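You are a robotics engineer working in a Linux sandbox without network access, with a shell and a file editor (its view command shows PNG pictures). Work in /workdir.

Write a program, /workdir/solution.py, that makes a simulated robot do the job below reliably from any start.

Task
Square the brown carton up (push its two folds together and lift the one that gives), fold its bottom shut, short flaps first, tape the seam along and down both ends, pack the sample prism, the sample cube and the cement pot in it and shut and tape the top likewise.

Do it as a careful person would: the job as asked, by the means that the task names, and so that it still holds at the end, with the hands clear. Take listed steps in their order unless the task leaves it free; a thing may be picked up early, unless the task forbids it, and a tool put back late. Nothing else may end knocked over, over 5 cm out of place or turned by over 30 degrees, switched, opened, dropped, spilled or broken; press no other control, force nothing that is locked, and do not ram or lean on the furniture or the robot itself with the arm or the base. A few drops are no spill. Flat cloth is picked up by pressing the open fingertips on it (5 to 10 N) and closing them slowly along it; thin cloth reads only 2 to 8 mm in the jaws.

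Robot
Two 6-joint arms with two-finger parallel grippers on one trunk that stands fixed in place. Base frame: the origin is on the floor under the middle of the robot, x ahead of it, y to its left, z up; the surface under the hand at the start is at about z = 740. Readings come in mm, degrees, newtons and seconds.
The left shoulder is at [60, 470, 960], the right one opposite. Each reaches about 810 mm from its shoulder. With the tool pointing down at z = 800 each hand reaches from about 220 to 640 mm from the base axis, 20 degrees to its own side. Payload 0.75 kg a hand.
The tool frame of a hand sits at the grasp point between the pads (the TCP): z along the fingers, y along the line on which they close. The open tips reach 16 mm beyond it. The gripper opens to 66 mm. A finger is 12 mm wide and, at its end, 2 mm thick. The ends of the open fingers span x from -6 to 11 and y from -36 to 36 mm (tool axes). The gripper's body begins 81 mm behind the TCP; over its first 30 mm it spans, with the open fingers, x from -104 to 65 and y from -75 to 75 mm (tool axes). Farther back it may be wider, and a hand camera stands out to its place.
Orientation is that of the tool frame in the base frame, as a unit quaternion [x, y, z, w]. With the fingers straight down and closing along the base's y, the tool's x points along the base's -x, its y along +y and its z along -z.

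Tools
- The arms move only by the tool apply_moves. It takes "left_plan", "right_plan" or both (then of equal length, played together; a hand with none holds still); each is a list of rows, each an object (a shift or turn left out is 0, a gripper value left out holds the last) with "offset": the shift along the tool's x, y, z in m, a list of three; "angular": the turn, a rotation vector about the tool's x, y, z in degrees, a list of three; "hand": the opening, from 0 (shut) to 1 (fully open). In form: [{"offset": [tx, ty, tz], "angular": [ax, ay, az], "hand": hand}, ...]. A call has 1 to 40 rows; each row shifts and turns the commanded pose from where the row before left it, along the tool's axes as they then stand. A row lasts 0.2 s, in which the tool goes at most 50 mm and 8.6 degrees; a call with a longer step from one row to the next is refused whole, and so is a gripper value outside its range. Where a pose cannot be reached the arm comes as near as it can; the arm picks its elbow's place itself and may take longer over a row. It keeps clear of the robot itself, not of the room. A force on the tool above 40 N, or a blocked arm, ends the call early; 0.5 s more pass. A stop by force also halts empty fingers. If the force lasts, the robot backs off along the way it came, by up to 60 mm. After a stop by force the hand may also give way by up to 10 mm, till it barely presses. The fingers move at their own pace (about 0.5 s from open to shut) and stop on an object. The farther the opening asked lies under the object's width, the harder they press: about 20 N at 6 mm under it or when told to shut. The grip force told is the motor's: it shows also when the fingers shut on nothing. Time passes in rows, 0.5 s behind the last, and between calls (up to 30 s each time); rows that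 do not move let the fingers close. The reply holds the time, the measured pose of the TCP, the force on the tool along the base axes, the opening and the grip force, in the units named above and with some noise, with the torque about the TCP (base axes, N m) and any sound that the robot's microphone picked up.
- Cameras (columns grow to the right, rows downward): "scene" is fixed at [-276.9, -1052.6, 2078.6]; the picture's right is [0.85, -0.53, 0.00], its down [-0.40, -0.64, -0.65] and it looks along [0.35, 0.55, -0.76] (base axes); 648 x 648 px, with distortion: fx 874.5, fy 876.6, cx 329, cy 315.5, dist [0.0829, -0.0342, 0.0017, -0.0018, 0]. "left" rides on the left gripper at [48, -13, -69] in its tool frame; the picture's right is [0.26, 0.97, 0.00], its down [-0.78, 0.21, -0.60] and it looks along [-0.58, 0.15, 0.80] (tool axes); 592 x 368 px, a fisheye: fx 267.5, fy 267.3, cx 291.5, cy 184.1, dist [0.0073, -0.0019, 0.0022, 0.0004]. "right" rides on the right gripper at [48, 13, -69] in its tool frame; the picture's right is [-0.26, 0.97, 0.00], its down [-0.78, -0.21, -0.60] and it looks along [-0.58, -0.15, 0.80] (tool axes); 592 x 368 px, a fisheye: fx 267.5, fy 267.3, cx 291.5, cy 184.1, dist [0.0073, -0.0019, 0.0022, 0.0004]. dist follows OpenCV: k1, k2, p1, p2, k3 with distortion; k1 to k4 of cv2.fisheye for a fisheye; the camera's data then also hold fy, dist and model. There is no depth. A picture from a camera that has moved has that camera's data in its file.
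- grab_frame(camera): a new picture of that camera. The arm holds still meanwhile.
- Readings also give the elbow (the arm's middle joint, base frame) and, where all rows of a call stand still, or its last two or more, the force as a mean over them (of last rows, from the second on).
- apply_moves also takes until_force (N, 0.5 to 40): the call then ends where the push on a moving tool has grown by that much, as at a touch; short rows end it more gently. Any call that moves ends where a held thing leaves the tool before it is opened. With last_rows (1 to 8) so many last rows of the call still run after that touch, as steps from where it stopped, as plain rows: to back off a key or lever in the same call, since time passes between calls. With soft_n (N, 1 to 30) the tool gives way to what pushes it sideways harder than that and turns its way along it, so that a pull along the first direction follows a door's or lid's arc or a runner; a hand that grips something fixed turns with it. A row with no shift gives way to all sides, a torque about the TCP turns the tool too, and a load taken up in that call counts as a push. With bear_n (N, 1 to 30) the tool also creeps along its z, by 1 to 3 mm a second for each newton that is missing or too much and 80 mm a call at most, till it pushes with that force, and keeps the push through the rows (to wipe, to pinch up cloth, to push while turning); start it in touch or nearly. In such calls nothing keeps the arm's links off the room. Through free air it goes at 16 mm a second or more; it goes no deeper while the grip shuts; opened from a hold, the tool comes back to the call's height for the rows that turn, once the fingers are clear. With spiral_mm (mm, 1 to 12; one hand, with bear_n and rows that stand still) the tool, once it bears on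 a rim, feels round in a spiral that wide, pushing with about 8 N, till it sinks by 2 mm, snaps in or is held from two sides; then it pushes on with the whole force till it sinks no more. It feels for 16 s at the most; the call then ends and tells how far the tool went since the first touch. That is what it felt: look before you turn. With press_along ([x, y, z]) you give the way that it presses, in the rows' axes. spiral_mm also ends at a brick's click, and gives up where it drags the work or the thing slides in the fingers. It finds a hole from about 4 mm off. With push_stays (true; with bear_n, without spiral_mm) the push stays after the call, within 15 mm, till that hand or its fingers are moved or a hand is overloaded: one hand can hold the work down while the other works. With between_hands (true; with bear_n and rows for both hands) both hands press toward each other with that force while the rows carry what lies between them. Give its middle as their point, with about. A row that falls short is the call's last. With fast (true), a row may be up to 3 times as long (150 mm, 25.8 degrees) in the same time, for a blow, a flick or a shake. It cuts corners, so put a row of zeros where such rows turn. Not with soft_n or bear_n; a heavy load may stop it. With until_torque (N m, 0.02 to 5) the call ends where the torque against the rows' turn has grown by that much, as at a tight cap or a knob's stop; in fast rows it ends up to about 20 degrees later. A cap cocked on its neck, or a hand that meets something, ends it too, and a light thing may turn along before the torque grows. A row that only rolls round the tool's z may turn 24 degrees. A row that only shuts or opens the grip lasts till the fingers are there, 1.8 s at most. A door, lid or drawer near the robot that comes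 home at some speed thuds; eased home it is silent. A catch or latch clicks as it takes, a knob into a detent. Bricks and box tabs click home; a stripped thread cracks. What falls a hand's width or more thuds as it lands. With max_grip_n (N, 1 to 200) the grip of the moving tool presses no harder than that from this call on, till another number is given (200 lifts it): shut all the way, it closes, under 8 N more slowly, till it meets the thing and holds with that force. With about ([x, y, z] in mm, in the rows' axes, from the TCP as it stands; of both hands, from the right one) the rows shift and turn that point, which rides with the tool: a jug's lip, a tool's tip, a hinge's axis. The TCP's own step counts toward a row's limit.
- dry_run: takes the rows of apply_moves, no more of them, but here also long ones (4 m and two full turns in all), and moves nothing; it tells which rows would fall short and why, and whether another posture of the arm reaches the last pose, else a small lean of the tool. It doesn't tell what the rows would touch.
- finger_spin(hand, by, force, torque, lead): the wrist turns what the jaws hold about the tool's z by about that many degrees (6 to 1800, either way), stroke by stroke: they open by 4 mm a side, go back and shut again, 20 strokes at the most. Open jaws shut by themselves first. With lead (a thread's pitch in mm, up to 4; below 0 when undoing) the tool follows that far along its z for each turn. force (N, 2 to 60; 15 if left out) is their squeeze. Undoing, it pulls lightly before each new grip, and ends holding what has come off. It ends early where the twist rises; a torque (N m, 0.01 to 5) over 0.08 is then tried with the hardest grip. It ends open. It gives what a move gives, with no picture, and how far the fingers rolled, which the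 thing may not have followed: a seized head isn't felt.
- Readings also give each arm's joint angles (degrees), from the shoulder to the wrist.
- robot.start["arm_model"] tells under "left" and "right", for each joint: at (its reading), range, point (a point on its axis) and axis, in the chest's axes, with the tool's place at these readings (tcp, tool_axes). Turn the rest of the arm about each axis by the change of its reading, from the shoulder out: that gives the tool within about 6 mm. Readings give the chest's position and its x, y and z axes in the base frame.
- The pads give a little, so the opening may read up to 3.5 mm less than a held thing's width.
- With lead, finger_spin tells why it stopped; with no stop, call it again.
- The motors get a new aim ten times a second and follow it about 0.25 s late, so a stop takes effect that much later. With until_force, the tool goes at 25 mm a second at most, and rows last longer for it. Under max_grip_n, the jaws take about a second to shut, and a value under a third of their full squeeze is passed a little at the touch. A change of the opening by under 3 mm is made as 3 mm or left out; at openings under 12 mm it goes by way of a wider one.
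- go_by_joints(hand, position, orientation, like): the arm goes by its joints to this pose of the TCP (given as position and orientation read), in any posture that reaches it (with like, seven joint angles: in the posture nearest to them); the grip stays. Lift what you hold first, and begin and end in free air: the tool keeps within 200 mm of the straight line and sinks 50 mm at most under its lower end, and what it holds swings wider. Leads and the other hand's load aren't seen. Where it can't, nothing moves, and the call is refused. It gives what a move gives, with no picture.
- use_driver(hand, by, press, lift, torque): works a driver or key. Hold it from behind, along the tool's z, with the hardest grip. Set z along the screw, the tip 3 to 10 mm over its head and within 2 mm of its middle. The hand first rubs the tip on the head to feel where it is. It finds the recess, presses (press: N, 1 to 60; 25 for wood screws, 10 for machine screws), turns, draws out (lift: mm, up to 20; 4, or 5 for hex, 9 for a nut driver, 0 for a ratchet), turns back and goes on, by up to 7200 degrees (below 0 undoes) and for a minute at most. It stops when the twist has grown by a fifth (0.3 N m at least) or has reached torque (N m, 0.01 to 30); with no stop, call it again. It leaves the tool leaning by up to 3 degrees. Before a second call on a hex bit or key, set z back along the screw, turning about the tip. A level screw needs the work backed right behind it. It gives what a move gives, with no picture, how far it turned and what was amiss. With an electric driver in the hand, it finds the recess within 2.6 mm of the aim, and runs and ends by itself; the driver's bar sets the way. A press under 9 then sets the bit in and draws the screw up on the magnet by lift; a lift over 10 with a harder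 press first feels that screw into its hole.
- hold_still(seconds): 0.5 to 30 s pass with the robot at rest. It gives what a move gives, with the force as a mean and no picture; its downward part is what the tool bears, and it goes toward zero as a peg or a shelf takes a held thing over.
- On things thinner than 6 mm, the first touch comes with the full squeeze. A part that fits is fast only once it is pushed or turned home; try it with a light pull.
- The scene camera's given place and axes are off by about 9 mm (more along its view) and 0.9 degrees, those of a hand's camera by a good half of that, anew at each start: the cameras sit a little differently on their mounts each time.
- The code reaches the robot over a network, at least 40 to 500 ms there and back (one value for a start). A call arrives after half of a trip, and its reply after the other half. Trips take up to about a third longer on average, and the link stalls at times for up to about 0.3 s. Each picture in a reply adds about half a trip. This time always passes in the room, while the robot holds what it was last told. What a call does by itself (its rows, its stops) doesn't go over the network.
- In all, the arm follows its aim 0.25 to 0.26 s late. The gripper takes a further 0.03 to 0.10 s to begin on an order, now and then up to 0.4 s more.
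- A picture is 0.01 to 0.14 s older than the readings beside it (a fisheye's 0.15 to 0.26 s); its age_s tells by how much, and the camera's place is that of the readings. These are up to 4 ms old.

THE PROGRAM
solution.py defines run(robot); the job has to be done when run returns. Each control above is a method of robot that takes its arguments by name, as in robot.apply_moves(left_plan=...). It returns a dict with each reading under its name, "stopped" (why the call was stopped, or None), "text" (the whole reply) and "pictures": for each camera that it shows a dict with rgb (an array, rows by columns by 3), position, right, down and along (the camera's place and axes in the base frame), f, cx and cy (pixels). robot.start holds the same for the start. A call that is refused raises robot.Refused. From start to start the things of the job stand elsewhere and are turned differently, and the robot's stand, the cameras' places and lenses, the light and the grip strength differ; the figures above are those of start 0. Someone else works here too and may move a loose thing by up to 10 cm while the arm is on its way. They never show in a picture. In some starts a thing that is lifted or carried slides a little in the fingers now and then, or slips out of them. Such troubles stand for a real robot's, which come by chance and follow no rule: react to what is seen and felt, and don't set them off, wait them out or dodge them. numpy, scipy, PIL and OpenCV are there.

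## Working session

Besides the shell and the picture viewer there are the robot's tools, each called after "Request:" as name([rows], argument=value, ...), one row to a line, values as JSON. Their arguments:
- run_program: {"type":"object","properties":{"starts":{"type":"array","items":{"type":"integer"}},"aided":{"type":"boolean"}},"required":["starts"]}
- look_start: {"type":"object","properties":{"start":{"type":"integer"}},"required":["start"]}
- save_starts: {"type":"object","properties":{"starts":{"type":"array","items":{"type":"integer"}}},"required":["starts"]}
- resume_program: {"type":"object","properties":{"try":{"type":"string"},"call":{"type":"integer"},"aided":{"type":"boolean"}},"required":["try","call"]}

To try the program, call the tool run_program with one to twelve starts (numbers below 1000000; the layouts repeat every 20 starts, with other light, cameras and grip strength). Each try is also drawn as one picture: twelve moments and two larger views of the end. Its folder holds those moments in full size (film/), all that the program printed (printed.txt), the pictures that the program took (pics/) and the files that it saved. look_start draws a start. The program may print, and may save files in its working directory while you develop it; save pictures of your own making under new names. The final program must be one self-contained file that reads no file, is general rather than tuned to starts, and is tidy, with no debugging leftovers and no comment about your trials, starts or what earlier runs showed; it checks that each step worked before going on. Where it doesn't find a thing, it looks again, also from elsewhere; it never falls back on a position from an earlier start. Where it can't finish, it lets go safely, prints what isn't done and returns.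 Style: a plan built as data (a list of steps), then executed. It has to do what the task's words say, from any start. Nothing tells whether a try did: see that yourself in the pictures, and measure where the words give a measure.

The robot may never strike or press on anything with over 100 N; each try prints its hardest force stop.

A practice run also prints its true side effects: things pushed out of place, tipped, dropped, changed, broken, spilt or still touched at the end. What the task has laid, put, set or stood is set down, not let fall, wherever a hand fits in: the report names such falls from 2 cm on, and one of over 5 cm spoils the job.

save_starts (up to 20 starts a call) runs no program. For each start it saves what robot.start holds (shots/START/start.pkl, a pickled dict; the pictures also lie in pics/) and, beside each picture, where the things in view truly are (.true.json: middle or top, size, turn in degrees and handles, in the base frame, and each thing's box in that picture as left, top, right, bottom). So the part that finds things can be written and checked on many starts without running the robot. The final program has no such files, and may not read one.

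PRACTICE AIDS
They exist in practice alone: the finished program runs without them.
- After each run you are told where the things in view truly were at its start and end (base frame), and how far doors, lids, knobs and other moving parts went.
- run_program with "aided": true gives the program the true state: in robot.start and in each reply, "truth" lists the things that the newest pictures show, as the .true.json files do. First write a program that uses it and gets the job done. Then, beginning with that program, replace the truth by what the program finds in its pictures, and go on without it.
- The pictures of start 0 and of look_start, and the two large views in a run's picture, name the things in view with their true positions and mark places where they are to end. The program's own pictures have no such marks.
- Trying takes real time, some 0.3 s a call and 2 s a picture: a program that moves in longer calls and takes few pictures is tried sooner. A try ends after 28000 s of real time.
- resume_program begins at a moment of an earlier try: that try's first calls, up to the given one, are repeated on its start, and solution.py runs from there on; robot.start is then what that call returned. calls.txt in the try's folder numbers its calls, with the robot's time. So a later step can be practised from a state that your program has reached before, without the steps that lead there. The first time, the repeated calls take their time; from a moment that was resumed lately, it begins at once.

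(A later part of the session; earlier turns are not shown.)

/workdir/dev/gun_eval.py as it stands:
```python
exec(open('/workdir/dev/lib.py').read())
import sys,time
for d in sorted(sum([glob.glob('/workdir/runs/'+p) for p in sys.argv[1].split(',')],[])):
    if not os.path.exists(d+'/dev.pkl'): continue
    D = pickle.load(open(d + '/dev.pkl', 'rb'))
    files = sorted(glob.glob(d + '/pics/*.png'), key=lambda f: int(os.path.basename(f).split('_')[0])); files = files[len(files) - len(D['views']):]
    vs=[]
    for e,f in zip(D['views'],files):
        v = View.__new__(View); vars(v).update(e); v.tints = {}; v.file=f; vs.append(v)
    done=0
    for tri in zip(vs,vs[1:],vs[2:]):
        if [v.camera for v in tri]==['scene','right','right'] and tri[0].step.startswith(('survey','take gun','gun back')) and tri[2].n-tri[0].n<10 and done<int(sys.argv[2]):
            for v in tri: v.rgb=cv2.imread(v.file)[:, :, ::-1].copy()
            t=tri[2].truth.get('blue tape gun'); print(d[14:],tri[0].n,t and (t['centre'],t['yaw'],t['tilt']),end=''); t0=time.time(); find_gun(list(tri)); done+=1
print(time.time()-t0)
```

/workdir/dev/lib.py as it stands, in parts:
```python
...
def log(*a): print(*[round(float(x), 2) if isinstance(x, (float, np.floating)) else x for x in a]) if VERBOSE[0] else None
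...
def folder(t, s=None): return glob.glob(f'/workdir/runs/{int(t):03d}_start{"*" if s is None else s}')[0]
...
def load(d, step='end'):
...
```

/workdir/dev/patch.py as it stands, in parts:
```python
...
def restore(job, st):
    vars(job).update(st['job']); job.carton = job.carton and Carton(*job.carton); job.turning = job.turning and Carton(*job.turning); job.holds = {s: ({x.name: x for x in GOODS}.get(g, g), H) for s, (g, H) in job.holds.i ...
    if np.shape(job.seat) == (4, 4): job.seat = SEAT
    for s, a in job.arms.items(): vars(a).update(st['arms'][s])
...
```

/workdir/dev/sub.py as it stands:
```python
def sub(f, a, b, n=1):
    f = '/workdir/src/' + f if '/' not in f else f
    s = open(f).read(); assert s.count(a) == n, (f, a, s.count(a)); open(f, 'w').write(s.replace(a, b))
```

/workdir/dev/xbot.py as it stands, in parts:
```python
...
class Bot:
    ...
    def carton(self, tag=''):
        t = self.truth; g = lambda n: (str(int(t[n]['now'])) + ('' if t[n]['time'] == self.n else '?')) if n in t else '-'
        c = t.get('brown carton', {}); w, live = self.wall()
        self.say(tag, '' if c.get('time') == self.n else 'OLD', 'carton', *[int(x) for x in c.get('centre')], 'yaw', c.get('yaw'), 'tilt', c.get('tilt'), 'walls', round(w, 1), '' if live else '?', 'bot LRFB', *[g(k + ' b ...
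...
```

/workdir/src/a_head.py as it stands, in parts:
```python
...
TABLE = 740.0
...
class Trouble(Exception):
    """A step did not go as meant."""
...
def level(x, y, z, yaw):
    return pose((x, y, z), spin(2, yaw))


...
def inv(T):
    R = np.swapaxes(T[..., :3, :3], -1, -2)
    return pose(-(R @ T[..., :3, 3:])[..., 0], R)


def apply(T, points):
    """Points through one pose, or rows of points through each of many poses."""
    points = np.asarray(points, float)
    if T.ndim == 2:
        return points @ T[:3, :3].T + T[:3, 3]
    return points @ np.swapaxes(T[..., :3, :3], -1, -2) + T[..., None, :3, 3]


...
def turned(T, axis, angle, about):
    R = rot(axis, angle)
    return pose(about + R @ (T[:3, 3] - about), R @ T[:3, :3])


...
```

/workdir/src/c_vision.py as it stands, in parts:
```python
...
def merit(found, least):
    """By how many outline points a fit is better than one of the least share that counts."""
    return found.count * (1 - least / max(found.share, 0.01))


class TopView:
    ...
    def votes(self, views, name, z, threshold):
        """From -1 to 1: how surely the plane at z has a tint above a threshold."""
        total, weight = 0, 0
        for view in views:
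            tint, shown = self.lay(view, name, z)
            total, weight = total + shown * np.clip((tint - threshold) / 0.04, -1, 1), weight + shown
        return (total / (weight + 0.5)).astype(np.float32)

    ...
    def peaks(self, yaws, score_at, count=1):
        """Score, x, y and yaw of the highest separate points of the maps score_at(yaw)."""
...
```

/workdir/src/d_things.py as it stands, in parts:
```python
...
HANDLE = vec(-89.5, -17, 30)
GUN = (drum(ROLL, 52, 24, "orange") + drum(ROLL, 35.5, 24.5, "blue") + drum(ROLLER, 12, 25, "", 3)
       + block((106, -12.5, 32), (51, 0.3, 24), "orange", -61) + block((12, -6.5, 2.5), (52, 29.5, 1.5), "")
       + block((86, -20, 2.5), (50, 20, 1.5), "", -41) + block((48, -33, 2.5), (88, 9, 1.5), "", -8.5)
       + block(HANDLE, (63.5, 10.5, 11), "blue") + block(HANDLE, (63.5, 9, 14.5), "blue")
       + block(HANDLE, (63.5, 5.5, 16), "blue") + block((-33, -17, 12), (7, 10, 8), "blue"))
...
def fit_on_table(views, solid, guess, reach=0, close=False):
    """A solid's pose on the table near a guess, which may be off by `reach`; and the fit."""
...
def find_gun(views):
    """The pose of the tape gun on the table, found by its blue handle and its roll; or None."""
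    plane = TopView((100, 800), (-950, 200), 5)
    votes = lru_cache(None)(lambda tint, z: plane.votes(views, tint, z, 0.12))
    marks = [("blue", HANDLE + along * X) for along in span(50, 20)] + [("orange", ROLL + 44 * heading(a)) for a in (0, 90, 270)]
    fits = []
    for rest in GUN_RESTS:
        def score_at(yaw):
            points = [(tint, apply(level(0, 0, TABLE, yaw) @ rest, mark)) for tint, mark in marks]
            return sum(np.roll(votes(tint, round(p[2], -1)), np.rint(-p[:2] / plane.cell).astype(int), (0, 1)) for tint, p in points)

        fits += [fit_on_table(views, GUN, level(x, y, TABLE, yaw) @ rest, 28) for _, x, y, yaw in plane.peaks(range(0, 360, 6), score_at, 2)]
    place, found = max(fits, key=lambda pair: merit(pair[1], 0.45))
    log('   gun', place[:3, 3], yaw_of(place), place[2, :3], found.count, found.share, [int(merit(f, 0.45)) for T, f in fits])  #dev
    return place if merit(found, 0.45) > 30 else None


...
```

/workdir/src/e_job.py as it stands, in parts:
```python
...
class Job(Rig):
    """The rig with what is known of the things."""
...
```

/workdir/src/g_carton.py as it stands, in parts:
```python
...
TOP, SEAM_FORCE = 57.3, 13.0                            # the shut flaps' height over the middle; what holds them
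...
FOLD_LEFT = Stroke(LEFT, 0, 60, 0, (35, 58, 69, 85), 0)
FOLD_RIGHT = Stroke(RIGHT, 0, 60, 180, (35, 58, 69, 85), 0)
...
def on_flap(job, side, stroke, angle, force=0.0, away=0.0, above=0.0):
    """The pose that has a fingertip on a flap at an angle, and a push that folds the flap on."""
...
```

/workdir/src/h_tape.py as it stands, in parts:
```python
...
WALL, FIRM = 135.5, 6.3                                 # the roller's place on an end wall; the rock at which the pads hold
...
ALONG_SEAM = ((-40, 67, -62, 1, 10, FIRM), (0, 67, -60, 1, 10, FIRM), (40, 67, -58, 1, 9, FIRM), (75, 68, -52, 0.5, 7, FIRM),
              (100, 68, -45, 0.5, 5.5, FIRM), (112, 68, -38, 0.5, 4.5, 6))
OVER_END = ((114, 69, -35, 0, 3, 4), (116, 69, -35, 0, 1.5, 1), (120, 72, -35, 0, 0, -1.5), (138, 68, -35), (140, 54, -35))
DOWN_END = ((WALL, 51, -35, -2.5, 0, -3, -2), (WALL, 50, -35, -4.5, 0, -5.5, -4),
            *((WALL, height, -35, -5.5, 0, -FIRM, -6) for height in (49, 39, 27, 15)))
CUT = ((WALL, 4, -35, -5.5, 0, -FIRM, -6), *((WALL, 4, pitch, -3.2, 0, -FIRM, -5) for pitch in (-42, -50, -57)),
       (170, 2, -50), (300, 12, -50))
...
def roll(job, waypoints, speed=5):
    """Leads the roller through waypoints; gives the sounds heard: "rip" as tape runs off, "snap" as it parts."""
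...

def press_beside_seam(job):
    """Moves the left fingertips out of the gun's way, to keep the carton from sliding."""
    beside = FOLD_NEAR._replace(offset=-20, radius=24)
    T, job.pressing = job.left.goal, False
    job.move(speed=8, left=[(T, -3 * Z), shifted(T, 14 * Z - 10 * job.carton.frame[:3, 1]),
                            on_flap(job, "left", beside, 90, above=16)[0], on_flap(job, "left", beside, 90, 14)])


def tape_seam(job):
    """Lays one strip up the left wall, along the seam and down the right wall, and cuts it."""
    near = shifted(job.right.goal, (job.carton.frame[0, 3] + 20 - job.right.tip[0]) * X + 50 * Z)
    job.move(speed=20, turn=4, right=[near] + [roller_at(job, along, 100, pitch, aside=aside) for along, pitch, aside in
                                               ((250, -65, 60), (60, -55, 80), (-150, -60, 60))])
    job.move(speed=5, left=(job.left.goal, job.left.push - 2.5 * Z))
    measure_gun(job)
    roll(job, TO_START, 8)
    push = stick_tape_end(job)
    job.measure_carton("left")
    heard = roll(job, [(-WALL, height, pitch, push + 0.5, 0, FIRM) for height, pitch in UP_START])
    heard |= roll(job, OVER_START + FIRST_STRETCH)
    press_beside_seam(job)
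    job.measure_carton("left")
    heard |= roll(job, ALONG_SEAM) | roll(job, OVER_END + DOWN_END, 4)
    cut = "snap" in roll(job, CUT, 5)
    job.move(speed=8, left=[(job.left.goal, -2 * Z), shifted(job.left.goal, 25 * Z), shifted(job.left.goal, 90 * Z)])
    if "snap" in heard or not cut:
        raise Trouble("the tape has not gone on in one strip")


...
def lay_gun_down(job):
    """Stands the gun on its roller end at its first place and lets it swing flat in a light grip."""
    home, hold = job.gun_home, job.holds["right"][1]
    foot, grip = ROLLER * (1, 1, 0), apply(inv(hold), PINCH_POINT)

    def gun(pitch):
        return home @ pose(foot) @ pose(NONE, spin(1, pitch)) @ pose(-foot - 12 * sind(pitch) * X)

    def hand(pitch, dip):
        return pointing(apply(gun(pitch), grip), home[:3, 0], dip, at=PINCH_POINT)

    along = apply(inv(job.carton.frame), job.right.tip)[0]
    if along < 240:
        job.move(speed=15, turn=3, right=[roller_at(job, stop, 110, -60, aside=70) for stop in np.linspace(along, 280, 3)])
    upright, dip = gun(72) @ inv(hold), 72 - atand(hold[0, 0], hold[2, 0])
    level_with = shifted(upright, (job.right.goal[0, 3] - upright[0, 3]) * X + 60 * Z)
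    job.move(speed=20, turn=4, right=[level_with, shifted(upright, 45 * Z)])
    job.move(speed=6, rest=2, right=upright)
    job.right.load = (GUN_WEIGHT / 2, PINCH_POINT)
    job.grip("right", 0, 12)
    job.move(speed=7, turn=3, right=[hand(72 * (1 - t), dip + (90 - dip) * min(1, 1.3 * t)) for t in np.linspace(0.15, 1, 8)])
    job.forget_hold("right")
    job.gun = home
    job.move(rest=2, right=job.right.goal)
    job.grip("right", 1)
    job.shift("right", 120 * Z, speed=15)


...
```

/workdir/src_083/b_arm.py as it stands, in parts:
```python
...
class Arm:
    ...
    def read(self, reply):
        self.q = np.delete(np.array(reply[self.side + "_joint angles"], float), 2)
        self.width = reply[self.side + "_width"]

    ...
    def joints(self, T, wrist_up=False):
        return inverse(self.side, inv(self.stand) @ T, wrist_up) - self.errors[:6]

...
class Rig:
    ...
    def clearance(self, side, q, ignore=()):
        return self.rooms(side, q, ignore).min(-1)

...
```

```bash
cd /workdir; dev/l 91 0 "= take gun" | head -8 | cut -c1-190; echo; dev/l 91 1 "= stand" | head -32 | cut -c1-175; echo;  dev/l 91 2 "= check bottom" | grep "tape " | head -19 | tr '\n' ' ' | sed 's/\[[0-9]*\] tape//g'; dev/r runs/091_start2 | sed -n '4,12p;30,52p' | cut -c1-100
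```

```text
[433] ===== take gun clock 641 cpu 73
[433] handy [ True True] [ 1.15 179.12]
[439] seen blue tape gun [ 200.09 -574.81] 164.6 (100, 0.48) | true [386, -588, 769] yaw -15 tilt 0
[447] gun [ 382.07 -589.6 740. ] -15.17 [0. 0. 1.] 468 0.76 [18, 192, -20, -16, -68, -111, -91, -80, -48, -60]
[447] seen blue tape gun [ 382.07 -589.6 ] -15.17 None | true [386, -588, 769] yaw -15 tilt 0
[447] handy [ True True] [ 54.39 147.44]
[452] seen blue tape gun [ 380.61 -590.12] -15.24 (259, 0.78) | true [386, -588, 769] yaw -15 tilt 0
[458] gun width 21.8

[304] ===== stand clock 506 cpu 60
[316] carton lying [ 335.42 -134.12] -89.43 shear 76.7 [ 5 1 -1 1] (18, 'lr', 121, 0.97) front wall [ 335. -134. 742.] | true [340, -139, 742] yaw -90 tilt 0 OLD5 76.4 0 0 0 0
[322] carton lying [ 336.18 -133.1 ] -89.25 shear 75.88 [ 4 -1 0 0] (18, 'lr', 160, 0.99) front wall [ 336. -133. 742.] | true [340, -139, 742] yaw -90 tilt 0 76.4 0 0 0 0
[323] pinched [ -2.2 123.35 0.71] [ 1.71 -123.1 -0.78]
[324] turned [ -8.94 119.44 26.71] [ 1.41 -126.34 28.15]
[334] carton bottom up [ 334.18 -132. ] -86.96 shear 86.72 [0 0 0 0] (18, 'lr', 372, 0.96) front wall [ 247. -132. 882.] | true [252, -134, 881] yaw -87 85.9 0 0 0 0
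[334] ===== shut bottom clock 565 cpu 63
[346] carton bottom up [ 334.45 -131.53] -87.19 shear 86.89 [0 0 1 1] (18, 'lr', 178, 0.98) front wall [ 248. -131. 882.] | true [252, -134, 881] yaw -87 85.9 0 0 0 0
[348] fold 0 l lag 0.9 f 0 r lag 1.2 f 0 0 0 0 0 [252, -133, 881] yaw -87 
[349] fold 15 l lag -1.2 f 2.8 r lag -3.4 f 2.9 0 4 0 4 [260, -130, 881] yaw -64 
[350] fold 30 l lag -1.2 f 3.7 r lag -2.4 f 3.2 -1 3 0 4 [262, -130, 881] yaw -53 
[351] fold 45 l lag -3.1 f 3.9 r lag -0.8 f 3 -1 2 0 3 [260, -131, 881] yaw -46 
[352] fold 60 l lag -3.7 f 3.6 r lag 1.6 f 3.2 -1 3 -1 3 [261, -126, 881] yaw -44 
[353] fold 75 l lag -4 f 2.9 r lag 3.4 f 3.9 -2 3 -2 2 [262, -120, 881] yaw -44 
[354] fold 90 l lag -4.9 f 2.2 r lag -0.8 f 5.3 -1 1 -1 1 [262, -115, 881] yaw -44 
[355] fold 105 l lag 7.1 f 2.4 r lag 13 f 5.1 -1 1 -1 1 [265, -111, 881] yaw -43 
[356] fold 105 l lag 7.7 f 3.6 r lag 13.5 f 8.7 -1 1 -1 1 [265, -111, 881] yaw -43 
[357] fold 105 l lag 7.8 f 5 r lag 13.5 f 9.9 -1 1 -1 1 [265, -111, 881] yaw -43 
[358] fold 105 l lag 7.1 f 6.4 r lag 13.5 f 9.9 -1 1 -1 1 [265, -111, 881] yaw -43 
[359] fold 120 l lag -19.2 f 7.8 r lag 26.3 f 10 -1 1 -1 1 [268, -110, 881] yaw -44 tilt 89
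[359] TROUBLE a flap does not fold to 120 degrees
[359] ===== shut bottom clock 604 cpu 64
[360] let go False [-81.85 3.49 10.04]
[377] carton bottom up [ 328.1 -137.48] -86.13 shear 85.41 [ 0 0 -4 -2] (18, 'lr', 55, 0.17) front wall [ 241. -137. 882.] | true [268, -116, 881] yaw -45 50.4 -1 1 -1 1
[377] carton bottom up [ 328.35 -138.19] -86.34 shear 85.15 [ 0 0 -5 -2] (18, 'lr', 57, 0.18) front wall [ 242. -137. 882.] | true [268, -116, 881] yaw -45 50.4 -1 1 -1 1
[377] carton bottom up [ 328.83 -138.89] -86.77 shear 84.42 [ 0 22 -5 22] (18, 'lr', 42, 0.16) front wall [ 242. -136. 882.] | true [268, -116, 881] yaw -45 50.4 -1 1 -1 1
[377] carton bottom up [ 328.74 -138.82] -86.7 shear 84.45 [ 0 45 -5 45] (18, 'lr', 41, 0.16) front wall [ 242. -136. 882.] | true [268, -116, 881] yaw -45 50.4 -1 1 -1 1
[377] carton bottom up [ 328.79 -138.82] -86.73 shear 84.39 [ 0 65 -5 65] (18, 'lr', 42, 0.16) front wall [ 242. -135. 882.] | true [268, -116, 881] yaw -45 50.4 -1 1 -1 1
[377] carton bottom up [ 328.79 -138.82] -86.73 shear 84.39 [ 0 85 -5 85] (18, 'lr', 42, 0.16) front wall [ 242. -135. 882.] | true [268, -116, 881] yaw -45 50.4 -1 1 -1 1
[377] carton bottom up [ 326.83 -139. ] -84.33 shear 81.45 [22 90 20 90] (18, 'lr', 36, 0.12) front wall [ 240. -135. 882.] | true [268, -116, 881] yaw -45 50.4 -1 1 -1 1
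[377] carton bottom up [ 328.8 -144.43] -87.11 shear 78.5 [45 90 48 90] (18, 'lr', 39, 0.12) front wall [ 243. -132. 882.] | true [268, -116, 881] yaw -45 50.4 -1 1 -1 1
[377] carton bottom up [ 330.19 -145.31] -88.44 shear 79.59 [68 90 70 90] (18, 'lr', 34, 0.11) front wall [ 244. -132. 882.] | true [268, -116, 881] yaw -45 50.4 -1 1 -1 1

 -108 57.3 []  -90 57.3 []  -72 57.3 [ 6. 19.]  -54 57.3 [ 3. 19.]  -36 57.3 [ 0. 19.]  -18 57.3 [ 4. 1. 19.]  0 57.3 [6. 2.]  18 57.3 [ 8. 4. 19.]  36 57.3 [10. 5. 19.]  54 57.3 [12. 7. 18.]  72 57.3 [12. 9. 10.]  90 57.3 [11. 10. 0.]  108 57.3 [ 8. 11.]  -123.5 45.3 []  -123.5 35.3 []  -123.5 25.3 []  123.5 45.3 [0.]  123.5 35.3 [0.]  123.5 25.3 [0.] (-138,15,-86) sw 19.3/19.2 rk 0.1 at [-138 -1 14] pitch -78 true [-135 3 16] [] 113, 0.66
(-135.5,15,-86,3,0,6.3) sw 19.4/19.3 rk 5.3 at [-134 -0 13] pitch -76 true [-132 4 15] [] 130, 0.7
(-135.5,15,-86,4,0,6.3) sw 19.2/19.3 rk 5.8 at [-134 1 13] pitch -75 true [-133 4 15] [r] 132, 0.71
(-135.5,28,-82,4.5,0,6.3) sw 19.1/18.8 rk 5.9 at [-133 -0 25] pitch -74 true [-130 4 27] [r] 118, 0.
(-135.5,40,-78,4.5,0,6.3) sw 19.3/19.0 rk 6.0 at [-133 -0 41] pitch -73 true [-132 5 42] [r,r] 115, 
(-135.5,50,-74,4.5,0,6.3) sw 19.5/19.2 rk 6.1 at [-134 0 51] pitch -72 true [-131 5 52] [r,r] 137, 0
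(-135.5,57,-70,2,0,5) sw 19.6/19.2 rk 5.0 at [-133 3 56] pitch -70 true [-131 8 57] [] 141, 0.67
(-135.5,66,-66,0.5,0,2) sw 19.5/18.5 rk 1.0 at [-132 2 64] pitch -67 true [-126 8 64] [] 127, 0.6
(-122,74,-63) sw 19.7/19.0 rk 0.0 at [-119 1 73] pitch -64 true [-115 7 74] [] 98, 0.53
(135.5,50,-35,-4.5,0,-5.5,-4) sw 22.9/21.6 rk -6.3 at [135 -1 58] pitch -35 true [135 6 60] [] 101, 
(135.5,49,-35,-5.5,0,-6.3,-6) sw 23.7/22.2 rk -7.0 at [135 -0 58] pitch -35 true [133 7 61] [] 103, 
(135.5,39,-35,-5.5,0,-6.3,-6) sw 26.6/24.3 rk -6.3 at [137 -1 57] pitch -33 true [132 10 61] [] 95, 
(135.5,27,-35,-5.5,0,-6.3,-6) sw 30.1/28.7 rk -1.5 at [128 6 61] pitch -28 true [128 13 61] [] 83, 0
(135.5,15,-35,-5.5,0,-6.3,-6) sw 31.2/29.6 rk 0.6 at [121 15 61] pitch -25 true [122 23 61] [] 82, 0
(135.5,4,-35,-5.5,0,-6.3,-6) sw 31.3/29.3 rk 4.1 at [115 15 61] pitch -21 true [114 26 64] [] 72, 0.
(135.5,4,-42,-3.2,0,-6.3,-5) sw 31.9/29.6 rk 4.8 at [87 -3 65] pitch -26 true [83 9 67] [] 62, 0.49
(135.5,4,-50,-3.2,0,-6.3,-5) sw 30.5/29.6 rk 6.0 at [68 6 67] pitch -32 true [71 12 67] [r] 64, 0.86
(135.5,4,-57,-3.2,0,-6.3,-5) sw 29.7/29.2 rk 5.9 at [64 7 66] pitch -38 true [67 11 67] [r,r] 61, 0.
(170,2,-50) sw 32.2/31.3 rk -5.7 at [213 -7 -11] pitch -62 true [215 -2 -11] [r,r,'snap'] 72, 0.73
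(300,12,-50) sw 28.7/30.9 rk -6.8 at [303 10 8] pitch -51 true [304 5 11] [r,r,'snap'] 61, 0.48
the tape does not run all the way  61, 0.48
(-156,70,-68) sw 23.4/22.4 rk -0.2 at [-153 3 70] pitch -66 true [-151 10 69] [] 119, 0.72
(-156,40,-78) sw 23.2/22.2 rk -0.2 at [-155 3 43] pitch -69 true [-151 10 41] [] 101, 0.66
(-156,15,-86) sw 22.1/22.4 rk 0.1 at [-157 4 14] pitch -71 true [-152 6 15] [] 98, 0.65
(-138,15,-86) sw 21.9/22.5 rk 0.2 at [-139 -1 9] pitch -72 true [-135 1 10] [] 96, 0.66
(-135.5,15,-86,3,0,6.3) sw 21.3/21.3 rk 4.9 at [-137 0 16] pitch -70 true [-135 3 18] [] 97, 0.61
(-135.5,15,-86,4,0,6.3) sw 21.5/22.0 rk 5.5 at [-137 0 16] pitch -70 true [-135 2 17] [] 99, 0.61
(-135.5,15,-86,5,0,6.3) sw 21.3/21.4 rk 5.9 at [-137 1 16] pitch -69 true [-133 4 17] [] 100, 0.61
(-135.5,15,-86,6,0,6.3) sw 21.5/21.2 rk 6.1 at [-137 -0 16] pitch -69 true [-135 4 17] [] 99, 0.61
(-135.5,15,-86,7,0,6.3) sw 21.5/21.3 rk 6.0 at [-136 0 16] pitch -69 true [-132 3 17] [] 98, 0.6
(-135.5,15,-86,8,0,6.3) sw 21.7/21.6 rk 6.3 at [-136 3 15] pitch -69 true [-132 6 16] [] 101, 0.6
the tape does not take on the carton's end  101, 0.6
```

```bash
cd /workdir && dev/r runs/091_start2 | sed -n '21,29p' | cut -c1-100; dev/l 91 2 "= take gun" | grep "carton bottom up\|TROUBLE" | sed 's/ shear.*front wall/ fw/' | head -16 | cut -c1-130; dev/l 91 0 "= take gun" | sed -n 9,12p | cut -c1-190;  dev/l 91 0 "= survey" | grep "gun" | head -2 | cut -c1-190; sed -n '/^def fold_flaps\|^def fold(/,/^def /p' src/g_carton.py | head -5; grep -n "^def \|^class \|^[A-Z_]* =" src/g_carton.py | cut -c1-110
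```

```text
(75,68,-52,0.5,7,6.3) sw 18.9/18.3 rk 5.8 at [78 -1 66] pitch -53 true [80 3 68] [r,r,r,r,r] 126, 0.
(100,68,-45,0.5,5.5,6.3) sw 18.3/18.1 rk 5.8 at [103 2 65] pitch -46 true [107 4 68] [r,r,r,r,r,r,r]
(112,68,-38,0.5,4.5,6) sw 18.4/18.7 rk 5.6 at [118 -0 65] pitch -39 true [120 -0 69] [r,r,r,r,r,r,r]
(114,69,-35,0,3,4) sw 18.1/18.1 rk 3.0 at [117 1 65] pitch -37 true [121 2 68] [] 66, 0.9
(116,69,-35,0,1.5,1) sw 17.3/17.7 rk 0.0 at [119 2 65] pitch -36 true [124 2 68] [] 65, 0.6
(120,72,-35,0,0,-1.5) sw 17.5/17.5 rk -1.0 at [119 -3 72] pitch -35 true [124 -2 74] [] 65, 0.5
(138,68,-35) sw 17.5/18.0 rk -1.0 at [137 1 69] pitch -35 true [143 0 71] [] 63, 0.47
(140,54,-35) sw 19.1/17.4 rk -0.9 at [140 -4 57] pitch -35 true [144 3 59] [] 75, 0.48
(135.5,51,-35,-2.5,0,-3,-2) sw 21.1/18.6 rk -3.4 at [141 -8 57] pitch -35 true [135 3 60] [] 109, 0.
[462] carton bottom up [ 331.37 -126.32] -91.31 fw [ 245. -121. 882.] | true [247, -124, 881] yaw -91 87.7 87 91 90 90
[510] carton bottom up [ 332.12 -126.23] -91.21 fw [ 246. -121. 882.] | true [248, -124, 881] yaw -91 87.8 90 91 90 90
[628] carton bottom up [306.91 -51.17] -83.51 fw [220. -58. 882.] | true [223, -61, 881] yaw -84 88.2 90 90 89 90
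[628] TROUBLE the tape does not run all the way
[642] carton bottom up [306.28 -51.82] -83.71 fw [220. -58. 882.] | true [223, -61, 881] yaw -84 88.2 90 90 89 90
[642] carton bottom up [306.51 -51.78] -83.54 fw [220. -59. 882.] | true [223, -61, 881] yaw -84 88.2 90 90 89 90
[642] carton bottom up [306.44 -51.84] -83.41 fw [220. -59. 882.] | true [223, -61, 881] yaw -84 88.2 90 90 89 90
[642] carton bottom up [306.38 -51.86] -83.53 fw [220. -59. 882.] | true [223, -61, 881] yaw -84 88.2 90 90 89 90
[642] carton bottom up [306.43 -51.79] -83.69 fw [220. -58. 882.] | true [223, -61, 881] yaw -84 88.2 90 90 89 90
[642] carton bottom up [306.43 -51.78] -83.65 fw [220. -58. 882.] | true [223, -61, 881] yaw -84 88.2 90 90 89 90
[642] carton bottom up [306.36 -51.83] -83.8 fw [220. -58. 882.] | true [223, -61, 881] yaw -84 88.2 90 90 89 90
[642] carton bottom up [306.19 -51.88] -83.72 fw [220. -58. 882.] | true [223, -61, 881] yaw -84 88.2 90 90 89 90
[642] carton bottom up [306.28 -51.9 ] -83.78 fw [220. -58. 882.] | true [223, -61, 881] yaw -84 88.2 90 90 89 90
[642] carton bottom up [306.28 -51.82] -83.71 fw [220. -58. 882.] | true [223, -61, 881] yaw -84 88.2 90 90 89 90
[647] carton bottom up [306.06 -51.97] -83.85 fw [220. -58. 882.] | true [223, -61, 881] yaw -84 88.2 90 90 89 90?
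[715] TROUBLE the tape does not take on the carton's end
[465] hold pivot 24.1 inplane -0.1 twist -0.3 (223, 0.73) w 21.8 | true pivot 23.1 inplane 0.3 twist 0 0
[465] ===== tape bottom clock 706 cpu 85
[465] TROUBLE the right arm cannot reach [ 368. -580. 1095.]
[465] ===== shut bottom clock 706 cpu 85
[147] gun [ 200.86 -573.83 740. ] 163.6 [0. 0. 1.] 151 0.71 [55, 55, 5, 5, -35, -33, -44, -41, -40, -37]
[147] seen blue tape gun [ 200.86 -573.83] 163.6 None | true [386, -588, 769] yaw -15 tilt 0
def fold(job, angles, **strokes):
    """Leads flaps through angles; each hand pushes as much more or less as it takes to keep up."""
    extra = dict.fromkeys(strokes, 0.0)
    for angle in angles:
        for _ in range(4):
3:def find_carton(job):
19:def sheet_path(job):
34:def slide_grips(job, path):
54:def slide_into_place(job, slack=0):
76:SQUEEZE_HEIGHTS = (9.7, 11.2, 8.2, 12.5)                # over the table, of the fingertip that is to lift 
78:RAISING = (((5, 15), (10, 14), (15, 12), (20, 10)), ((30, 8), (40, 6)), ((50, 5), (60, 4), (70, 3), (78, 3)
79:ASTRIDE = 33.0                                          # the opening of the fingers that bend the walls
82:def at_left_fold(carton, u, z):
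86:def at_right_fold(carton, u, z, down=70):
90:def on_arc(angle):
95:def astride(carton, angle, above=0.0, back=0.0):
103:def come_to_folds(job):
113:def raise_fold(job, height):
142:def bend_walls(job):
160:def open_carton(job):
174:def square_up(job):
186:def pinch(place, along, roll, down, spread=0, force=0):
192:def turn_between_hands(job, point, rolls, down, opening, pivot, goal):
224:def stand_bottom_up(job):
230:def turn_upright(job):
240:FOLD_LEFT = Stroke(LEFT, 0, 60, 0, (35, 58, 69, 85), 0)
241:FOLD_RIGHT = Stroke(RIGHT, 0, 60, 180, (35, 58, 69, 85), 0)
242:HOLD_LEFT = Stroke(LEFT, 42, 40, 0, (33, 33, 33, 33), 0)
243:FOLD_NEAR = Stroke(NEAR, 10, 66, 70, (33, 45, 45, 45), 90)
244:FOLD_FAR = Stroke(FAR, -10, 56, 210, (50, 50, 50, 50), 0)
245:EASE_FAR = FOLD_FAR._replace(offset=0, radius=74)       # takes less force, for a carton that is not pushe
248:def on_flap(job, side, stroke, angle, force=0.0, away=0.0, above=0.0):
257:def come_to_flaps(job, **strokes):
263:def fold(job, angles, **strokes):
282:def let_spring_back(job, **strokes):
288:def set_flaps(job, angle, *flaps):
294:def hold_seam(job):
323:def press_seam(job):
334:OVER_ANGLES = (105, 120, 135, 146, 152, 152)
337:def short_flaps_in(job):
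341:def shut_long_flaps(job):
351:def shut_bottom(job):
361:def shut_top(job):
```

```bash
cd /workdir && sed -n '3,17p;186,381p' src/g_carton.py
```

```text
def find_carton(job):
    """Measures the carton when it is not known how its walls and flaps stand."""
    guesses = []
    for carton in filter(None, (job.carton, job.turning)):
        guesses.append(carton)
        if carton.stance == "lying":
            guesses += [carton._replace(shear=shear) for shear in (FLAT, 12, 24, 36, 50, 64, 78)]
        else:
            guesses += [carton._replace(upper=vec(long, short, long, short)) for long, short in
                        ((0, 0), (0, 22), (0, 45), (0, 65), (0, 85), (22, 90), (45, 90), (68, 90), (90, 90))]
    job.look_round_carton(guesses=guesses)
    job.turning = None
    if job.carton.upper[[NEAR, FAR]].min() > 70:
        set_flaps(job, 90, NEAR, RIGHT, FAR, LEFT)

def pinch(place, along, roll, down, spread=0, force=0):
    """Both hands' poses and pushes with the fingertips on the short walls, to either side of a place."""
    return {side: (pointing(place + sign * (124 + spread) * along, -sign * along, down, roll * sign), -sign * force * along)
            for side, sign in SIGN.items()}


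def turn_between_hands(job, point, rolls, down, opening, pivot, goal):
    """Lifts the carton by a point on its short walls, turns it away from the robot and sets it down as `goal`."""
    def hands(*stops):
        legs = [pinch(place, along, roll, down, spread, force) for place, along, roll, spread, force in stops]
        return {side: [leg[side] for leg in legs] for side in SIDES}

    def waiting(carton):
        poses = pinch(apply(carton.frame, point) + 130 * Z, carton.along, rolls[0], down, 55)
        return {side: T for side, (T, _) in poses.items()}

    job.approach(waiting, opening, wrist_up=True)
    start, along, force = apply(job.carton.frame, point), job.carton.along, 9.5
    job.move(**hands((start, along, rolls[0], 40, 0)))
    job.measure_carton(*SIDES)
    start, along = apply(job.carton.frame, point), job.carton.along
    job.move(speed=6, rest=2, **hands((start, along, rolls[0], 12, 0), (start, along, rolls[0], 0, 0), (start, along, rolls[0], 0, force)))
    log('  pinched', job.left.tip - start, job.right.tip - start)  #dev
    turn = goal.base[:3, :3] @ spin(0, rolls[0] - rolls[1]) @ job.carton.base[:3, :3].T
    end = goal.frame[:3, 3] + turn @ (start - job.carton.frame[:3, 3]) * (1, 0, 1)
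    pivot = vec(pivot[0], (start[1] + end[1]) / 2, pivot[1])
    job.turning = goal
    rolling = [(pivot, goal.along, roll, 0, force) for roll in np.linspace(*rolls, 4)]
    job.move(speed=14, **hands((start + 35 * Z, along, rolls[0], 0, force), *rolling, (end + 28 * Z, goal.along, rolls[1], 0, force)))
    log('  turned', job.left.tip - end, job.right.tip - end)  #dev
    job.move(speed=5, rest=2, **hands((end - 4 * Z, goal.along, rolls[1], 0, force)))
    job.move(speed=6, **hands((end - 4 * Z, goal.along, rolls[1], 0, 0), (end, goal.along, rolls[1], 25, 0)))
    job.move(**hands((end + 190 * Z, goal.along, rolls[1], 50, 0)))
    job.carton, job.turning = goal, job.carton
    job.look_round_carton()
    job.turning = None


def stand_bottom_up(job):
    if job.carton.stance == "lying":
        point = vec(28 * cosd(job.carton.shear) / sind(job.carton.shear), 28, 0)
        turn_between_hands(job, point, (-90, 0), 0, 1, (350, 942), Carton(job.spot("bottom up"), "bottom up", 86))


def turn_upright(job):
    if job.carton.stance == "bottom up":
        goal = Carton(job.spot("upright"), "upright", 180 - SQUARE, OPEN, SHUT)
        turn_between_hands(job, -38 * Z, (-85, 95), 5, 0, (352, 915), goal)


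TOP, SEAM_FORCE = 57.3, 13.0                            # the shut flaps' height over the middle; what holds them
CREASE_ANGLES, CREASE_MOMENTS = (0, 12, 30, 60, 90, 160), vec(0, 200, 330, 420, 450, 500)    # N mm, of a long flap
# How a fingertip leads a flap: where on it, and with what heading (from the carton's x), dip and roll of the hand.
Stroke = namedtuple("Stroke", "flap offset radius bearing dips roll")
FOLD_LEFT = Stroke(LEFT, 0, 60, 0, (35, 58, 69, 85), 0)
FOLD_RIGHT = Stroke(RIGHT, 0, 60, 180, (35, 58, 69, 85), 0)
HOLD_LEFT = Stroke(LEFT, 42, 40, 0, (33, 33, 33, 33), 0)
FOLD_NEAR = Stroke(NEAR, 10, 66, 70, (33, 45, 45, 45), 90)
FOLD_FAR = Stroke(FAR, -10, 56, 210, (50, 50, 50, 50), 0)
EASE_FAR = FOLD_FAR._replace(offset=0, radius=74)       # takes less force, for a carton that is not pushed back


def on_flap(job, side, stroke, angle, force=0.0, away=0.0, above=0.0):
    """The pose that has a fingertip on a flap at an angle, and a push that folds the flap on."""
    flap = job.carton.flap_frame(stroke.flap, angle)
    point = apply(flap, (stroke.offset, -3.3 - away, stroke.radius)) + above * Z
    bearing, dip = yaw_of(job.carton.base) + stroke.bearing, np.interp(angle, (0, 90, 130, 160), stroke.dips)
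    T = job.arms[side].within_reach(lambda turn: pointing(point, heading(bearing - turn), dip, stroke.roll))
    return T, force * flap[:3, 1]


def come_to_flaps(job, **strokes):
    """Brings shut fingertips to just outside standing flaps."""
    job.approach(lambda _: {side: on_flap(job, side, stroke, 0, away=55, above=45)[0] for side, stroke in strokes.items()})
    job.move(**{side: [on_flap(job, side, stroke, 0, away=away)[0] for away in (40, 14)] for side, stroke in strokes.items()})


def fold(job, angles, **strokes):
    """Leads flaps through angles; each hand pushes as much more or less as it takes to keep up."""
    extra = dict.fromkeys(strokes, 0.0)
    for angle in angles:
        for _ in range(4):
            aims = {side: on_flap(job, side, stroke, angle, 1) for side, stroke in strokes.items()}
            forces = {side: np.interp(angle, CREASE_ANGLES, CREASE_MOMENTS) * (0.7 if stroke.flap % 2 else 1) / stroke.radius
                      for side, stroke in strokes.items()}
            job.move(speed=9, **{side: (T, max(forces[side] + extra[side], 0) * normal) for side, (T, normal) in aims.items()})
            lags = {side: (apply(T, FINGERTIP) - job.arms[side].tip) @ normal for side, (T, normal) in aims.items()}
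            log('  fold', angle, *[f"{s[0]} lag {lags[s]:.1f} f {forces[s] + extra[s]:.1f} e {job.arms[s].tip - apply(aims[s][0], FINGERTIP)}" for s in aims], *flaps('top' if job.carton.stance == 'upright' else 'bottom'), brief('brown carton'))  #dev
            for side, (_, normal) in aims.items():
                extra[side] = np.clip(extra[side] + 0.6 * lags[side] / (job.arms[side].compliance(normal) + 0.7), -3, 4.5)
            if max(lags.values()) > 14:
                raise Trouble(f"a flap does not fold to {angle} degrees")
            if max(lags.values()) < 4.5:
                break


def let_spring_back(job, **strokes):
    job.move(speed=12, **{side: [on_flap(job, side, stroke, angle)[0] for angle in (130, 110, 90, 70, 50)]
                          for side, stroke in strokes.items()})
    job.move(**{side: on_flap(job, side, stroke, 0, away=50, above=70)[0] for side, stroke in strokes.items()})


def set_flaps(job, angle, *flaps):
    upper = job.carton.upper.copy()
    upper[list(flaps)] = angle
    job.carton = job.carton._replace(upper=upper)


def hold_seam(job):
    """Slides the left fingertips from the near flap onto the seam, so that they hold both long flaps alone."""
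    across, ahead, nudge = FOLD_NEAR._replace(radius=92.5), job.carton.frame[:3, 1], 0.7
    job.move(speed=6, right=on_flap(job, "right", FOLD_FAR, 90, 11))
    job.move(speed=5, left=on_flap(job, "left", FOLD_NEAR, 84, 5))
    for angle, force in ((85, 4), (90, SEAM_FORCE)):
        T, push = on_flap(job, "left", across, angle, force)
        for _ in range(5):
            job.move(speed=5, left=(T, push + nudge * ahead))
            log('  crossing', nudge, apply(inv(job.carton.frame), job.left.tip))  #dev
            short = (apply(T, FINGERTIP) - job.left.tip) @ ahead
            if short < 3:
                break
            nudge += min(0.15 * short, 1)
        nudge = min(nudge, 0.7) + np.clip(0.15 * short, -1.2, 0)
    job.move(speed=5, left=(T, push))
    job.move(speed=8, right=on_flap(job, "right", FOLD_FAR, 65)[0])
    job.shift("right", 70 * Z + 80 * job.carton.along)
    set_flaps(job, 90, NEAR, FAR)
    job.carton = job.carton._replace(shear=SQUARE if job.carton.stance == "bottom up" else 180 - SQUARE)
    job.grip("right", 1)
    views = job.look_round_carton(("right",))
    tip = apply(inv(job.carton.frame), job.left.tip)
    log('  held', tip)  #dev
    if tip[2] > TOP + 7 or any(job.carton.shows_raised(views, flap, job.gun) for flap in (NEAR, FAR)):
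        raise Trouble("the long flaps are not held shut")
    job.pressing = True


def press_seam(job):
    """Sets the left fingertips on the seam of long flaps that tape holds already."""
    across = FOLD_NEAR._replace(radius=88)
    job.approach(lambda _: {"left": on_flap(job, "left", across, 90, above=70)[0]})
    trim = job.settle("left", on_flap(job, "left", across, 90, above=14)[0], axes=(1, 1, 0))
    T, push = on_flap(job, "left", across, 90, SEAM_FORCE)
    job.move(speed=5, left=[shifted(T, trim), (T, push)])
    job.pressing = True


SHORT_ANGLES, LONG_ANGLES = (0, 15, 30, 45, 60, 75, 90), (0, 8, 16, 24, 32, 42, 54, 66, 78, 88)
OVER_ANGLES = (105, 120, 135, 146, 152, 152)


def short_flaps_in(job):
    return job.carton.upper[[LEFT, RIGHT]].min() > 72


def shut_long_flaps(job):
    if job.pressing:
        return
    if (job.carton.upper == SHUT).all():
        return press_seam(job)
    come_to_flaps(job, left=FOLD_NEAR, right=FOLD_FAR)
    fold(job, LONG_ANGLES, left=FOLD_NEAR, right=FOLD_FAR)
    hold_seam(job)


def shut_bottom(job):
    """The empty carton slides easily, so opposite flaps are folded together; the short ones far in, so that they stay."""
    if not short_flaps_in(job):
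        come_to_flaps(job, left=FOLD_LEFT, right=FOLD_RIGHT)
        fold(job, SHORT_ANGLES + OVER_ANGLES, left=FOLD_LEFT, right=FOLD_RIGHT)
        let_spring_back(job, left=FOLD_LEFT, right=FOLD_RIGHT)
        set_flaps(job, 90, LEFT, RIGHT)
    shut_long_flaps(job)


def shut_top(job):
    """The goods leave room to fold only the right short flap far in; the left one is held till the far flap lies on it."""
    if short_flaps_in(job):
        return shut_long_flaps(job)
    come_to_flaps(job, left=HOLD_LEFT, right=FOLD_RIGHT)
    fold(job, SHORT_ANGLES, left=HOLD_LEFT, right=FOLD_RIGHT)
    job.move(speed=5, left=on_flap(job, "left", HOLD_LEFT, 92, 8))
    fold(job, OVER_ANGLES, right=FOLD_RIGHT)
    let_spring_back(job, right=FOLD_RIGHT)
    set_flaps(job, 90, LEFT, RIGHT)
    come_to_flaps(job, right=EASE_FAR)
    job.move(speed=5, left=(job.left.goal, 2 * job.carton.frame[:3, 1] - 12 * Z))
    fold(job, LONG_ANGLES, right=EASE_FAR)
    job.move(speed=5, right=[on_flap(job, "right", FOLD_FAR, 88, 7), on_flap(job, "right", FOLD_FAR, 90, 11)])
    job.move(speed=5, left=(job.left.goal, -3 * Z))
    job.shift("left", 15 * Z, 115 * Z - 60 * job.carton.along, speed=15)
    set_flaps(job, 90, FAR)
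    come_to_flaps(job, left=FOLD_NEAR)
    fold(job, LONG_ANGLES, left=FOLD_NEAR)
    hold_seam(job)
```

```bash
cd /workdir && cat > tmp/e.py <<'E'
exec(open('/workdir/dev/sub.py').read())
sub('h_tape.py',"(138, 68, -35), (140, 54, -35))","(139, 68, -35))")
sub('h_tape.py','''DOWN_END = ((WALL, 51, -35, -2.5, 0, -3, -2), (WALL, 50, -35, -4.5, 0, -5.5, -4),
            *((WALL, height, -35, -5.5, 0, -FIRM, -6) for height in (49, 39, 27, 15)))
''','''DOWN_END = tuple((WALL, height, -35, -5.5, 0, -FIRM, -6) for height in (36, 26, 15))
''')
sub('h_tape.py','''def press_beside_seam''','''def roller_place(job):
    return apply(inv(job.carton.frame), job.right.tip)


def meet_end_wall(job):
    """Brings the roller onto the right wall below its edge, on which it would ride up; gives the sounds heard."""
    heard = set()
    for height in (46, 40, 34):
        heard |= roll(job, [(141, height + 2, -35), (WALL, height, -35, -2.5, 0, -3.5, -2), (WALL, height, -35, -4.5, 0, -6, -4)], 4)
        if roller_place(job)[2] < TOP - 6:
            return heard
    raise Trouble("the roller does not get over the carton's edge")


def press_beside_seam''')
sub('h_tape.py',"heard |= roll(job, ALONG_SEAM) | roll(job, OVER_END + DOWN_END, 4)","heard |= roll(job, ALONG_SEAM) | roll(job, OVER_END, 4) | meet_end_wall(job) | roll(job, DOWN_END, 4)")
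sub('h_tape.py',"    along = apply(inv(job.carton.frame), job.right.tip)[0]\n","    along = roller_place(job)[0]\n")
sub('d_things.py',"plane.votes(views, tint, z, 0.12))","plane.votes(views, tint, z, {\"blue\": 0.12, \"orange\": 0.06}[tint]))")
sub('d_things.py','''        fits += [fit_on_table(views, GUN, level(x, y, TABLE, yaw) @ rest, 28) for _, x, y, yaw in plane.peaks(range(0, 360, 6), score_at, 2)]
''','''        _, x, y, yaw = plane.peaks(range(0, 360, 6), score_at)[0]
        guess = level(x, y, TABLE, yaw) @ rest
        fits += [fit_on_table(views, GUN, turned(guess, Z, turn, apply(guess, HANDLE)), 28) for turn in (0, 180)]
''')
sub('d_things.py','''    return place if merit(found, 0.45) > 30 else None''','''    on_roll = sum((GUN.tints[match.box] == "orange").sum() for match in found.matches)
    log('    on roll', on_roll)  #dev
    return place if merit(found, 0.45) > 30 and on_roll > 0.2 * found.count else None''')
E
python3 tmp/e.py; python3 dev/gun_eval.py '091_start[01],088_start12,083_start9,090_*' 3 | tr -d '\n' | sed 's/  */ /g; s/on roll [0-9]*/&\n/g' | cut -c1-170; cat > tmp/a.py <<'E'
exec(open('/workdir/dev/lib.py').read())
for t,s,step in ((91,1,'shut bottom'),(91,6,'shut top')):
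    D = pickle.load(open(folder(t,s) + '/dev.pkl', 'rb')); job = Job(NoRobot)
    restore(job, pickle.loads([x for x in D['states'] if x[0].startswith(step)][0][2]))
    for side,st in (('left',FOLD_LEFT),('right',FOLD_RIGHT)):
        for d0 in (35,10):
            st=st._replace(dips=(d0,58,69,85))
            q=[job.arms[side].joints(on_flap(job,side,st,*a)[0]) for a in ((0,0,55,45),(0,),(45,))]
            print(step,side,d0,np.round(q).astype(int).tolist(),np.round(job.clearance(side,np.array(q),('carton',))))
E
python3 tmp/a.py
```

```text
083_start9 127 ([457.0, -499.0, 769.0], 1.0, 0) gun [ 462.05 -497.81 740. ] 1.11 [0. 0. 1.] 431 0.77 [179, -11, -53, -20, -54, -43, -104, -89, -107, -170] on roll 284083
_start9 404 ([379.0, -502.0, 767.0], -48.0, 176) gun [ 382.93 -500.73 796. ] -47.77 [ 0.06 0. -1. ] 219 0.86 [-95, -81, 104, -15, -135, -70, -122, -143, -109, -169] on ro
_start9 411 ([379.0, -502.0, 767.0], -48.0, 176) gun [ 383.15 -500.73 796. ] -47.66 [ 0.06 0. -1. ] 214 0.9 [-87, 16, 106, 20, -152, -22, -89, -54, -97, -99] on roll 1210
_start12 132 ([329.0, -703.0, 769.0], 22.0, 0) gun [ 328.14 -705.34 740. ] 21.78 [0. 0. 1.] 247 0.68 [83, 11, 13, 9, -106, -12, 10, -98, -6, -92] on roll 186088
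_start12 697 ([525.0, -696.0, 827.0], -60.0, 90) gun [ 506.22 -721.3 825. ] -51.04 [-0.75 -0.66 0. ] 78 0.27 [-125, -137, -77, -98, -98, -90, -178, -64, -53, -168] on rol
_start12 705 ([525.0, -696.0, 827.0], -60.0, 90) gun [ 498.38 -715.56 825. ] -60.5 [-0.75 -0.66 0. ] 131 0.6 [-108, -94, -58, -61, -98, -49, -51, -63, 33, -196] on roll 8
_start12 697 ([502.0, -441.0, 767.0], -86.0, 176) gun [ 501.98 -443.06 796. ] -85.62 [ 0.06 0. -1. ] 250 0.81 [-85, -127, 111, -73, -126, -103, -58, -191, -105, -175] on 
_start12 710 ([448.0, -529.0, 769.0], -86.0, 180) gun [ 448.2 -531.81 796. ] -87.52 [ 0.06 0. -1. ] 189 0.66 [-105, -68, 60, -39, -152, -70, -76, -120, -100, -172] on rol
_start12 724 ([391.0, -614.0, 767.0], -87.0, 176) gun [ 390.1 -616.21 796. ] -87.43 [ 0.06 0. -1. ] 216 0.78 [-109, -94, 90, -49, -73, -105, -135, -128, -119, -134] on ro
_start0 141 ([386.0, -588.0, 769.0], -15.0, 0) gun [ 382.43 -590.32 740. ] -15.44 [0. 0. 1.] 442 0.73 [171, 55, 5, -75, -89, -33, -81, -37, -40, -144] on roll 301091
_start0 441 ([386.0, -588.0, 769.0], -15.0, 0) gun [ 382.07 -589.6 740. ] -15.18 [0. 0. 1.] 469 0.77 [193, 19, -20, -74, -111, -70, -103, -88, -143, -174] on roll 261091
_start1 132 ([520.0, -580.0, 769.0], -8.0, 0) gun [ 518.9 -575.14 740. ] -7.12 [0. 0. 1.] 362 0.81 [159, -37, -23, -26, -81, -61, -104, -99, -155, -116] on roll 2189
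.417684316635132
shut bottom left 35 [[43, 2, 105, 60, 40, -76], [49, 12, 101, 65, 33, -79], [55, 22, 84, 36, 39, -49]] [206. 167. 158.]
shut bottom left 10 [[39, 5, 120, 111, 48, -127], [45, 16, 114, 122, 46, -137], [53, 19, 95, 66, 29, -79]] [182. 142. 153.]
shut bottom right 35 [[-3, -10, 120, 53, 82, -110], [7, -6, 125, 58, 69, -113], [21, -5, 120, 48, 59, -97]] [213. 176. 167.]
shut bottom right 10 [[-10, 0, 128, 72, 93, -130], [0, 5, 132, 79, 83, -137], [15, -2, 125, 64, 62, -113]] [191. 154. 164.]
shut top left 35 [[36, 6, 119, 70, 45, -106], [43, 17, 114, 79, 38, -112], [50, 23, 100, 52, 35, -81]] [138. 104. 102.]
shut top left 10 [[31, 15, 127, 105, 64, -143], [38, 26, 121, 114, 62, -150], [47, 23, 107, 83, 36, -113]] [116.  87.  94.]
shut top right 35 [[6, -7, 135, 70, 64, -118], [17, 2, 136, 82, 53, -125], [30, 4, 128, 69, 40, -104]] [152. 121.  70.]
shut top right 10 [[-2, 8, 141, 90, 82, -146], [10, 18, 140, 103, 77, -156], [25, 8, 133, 91, 48, -129]] [113.  87. 100.]
```

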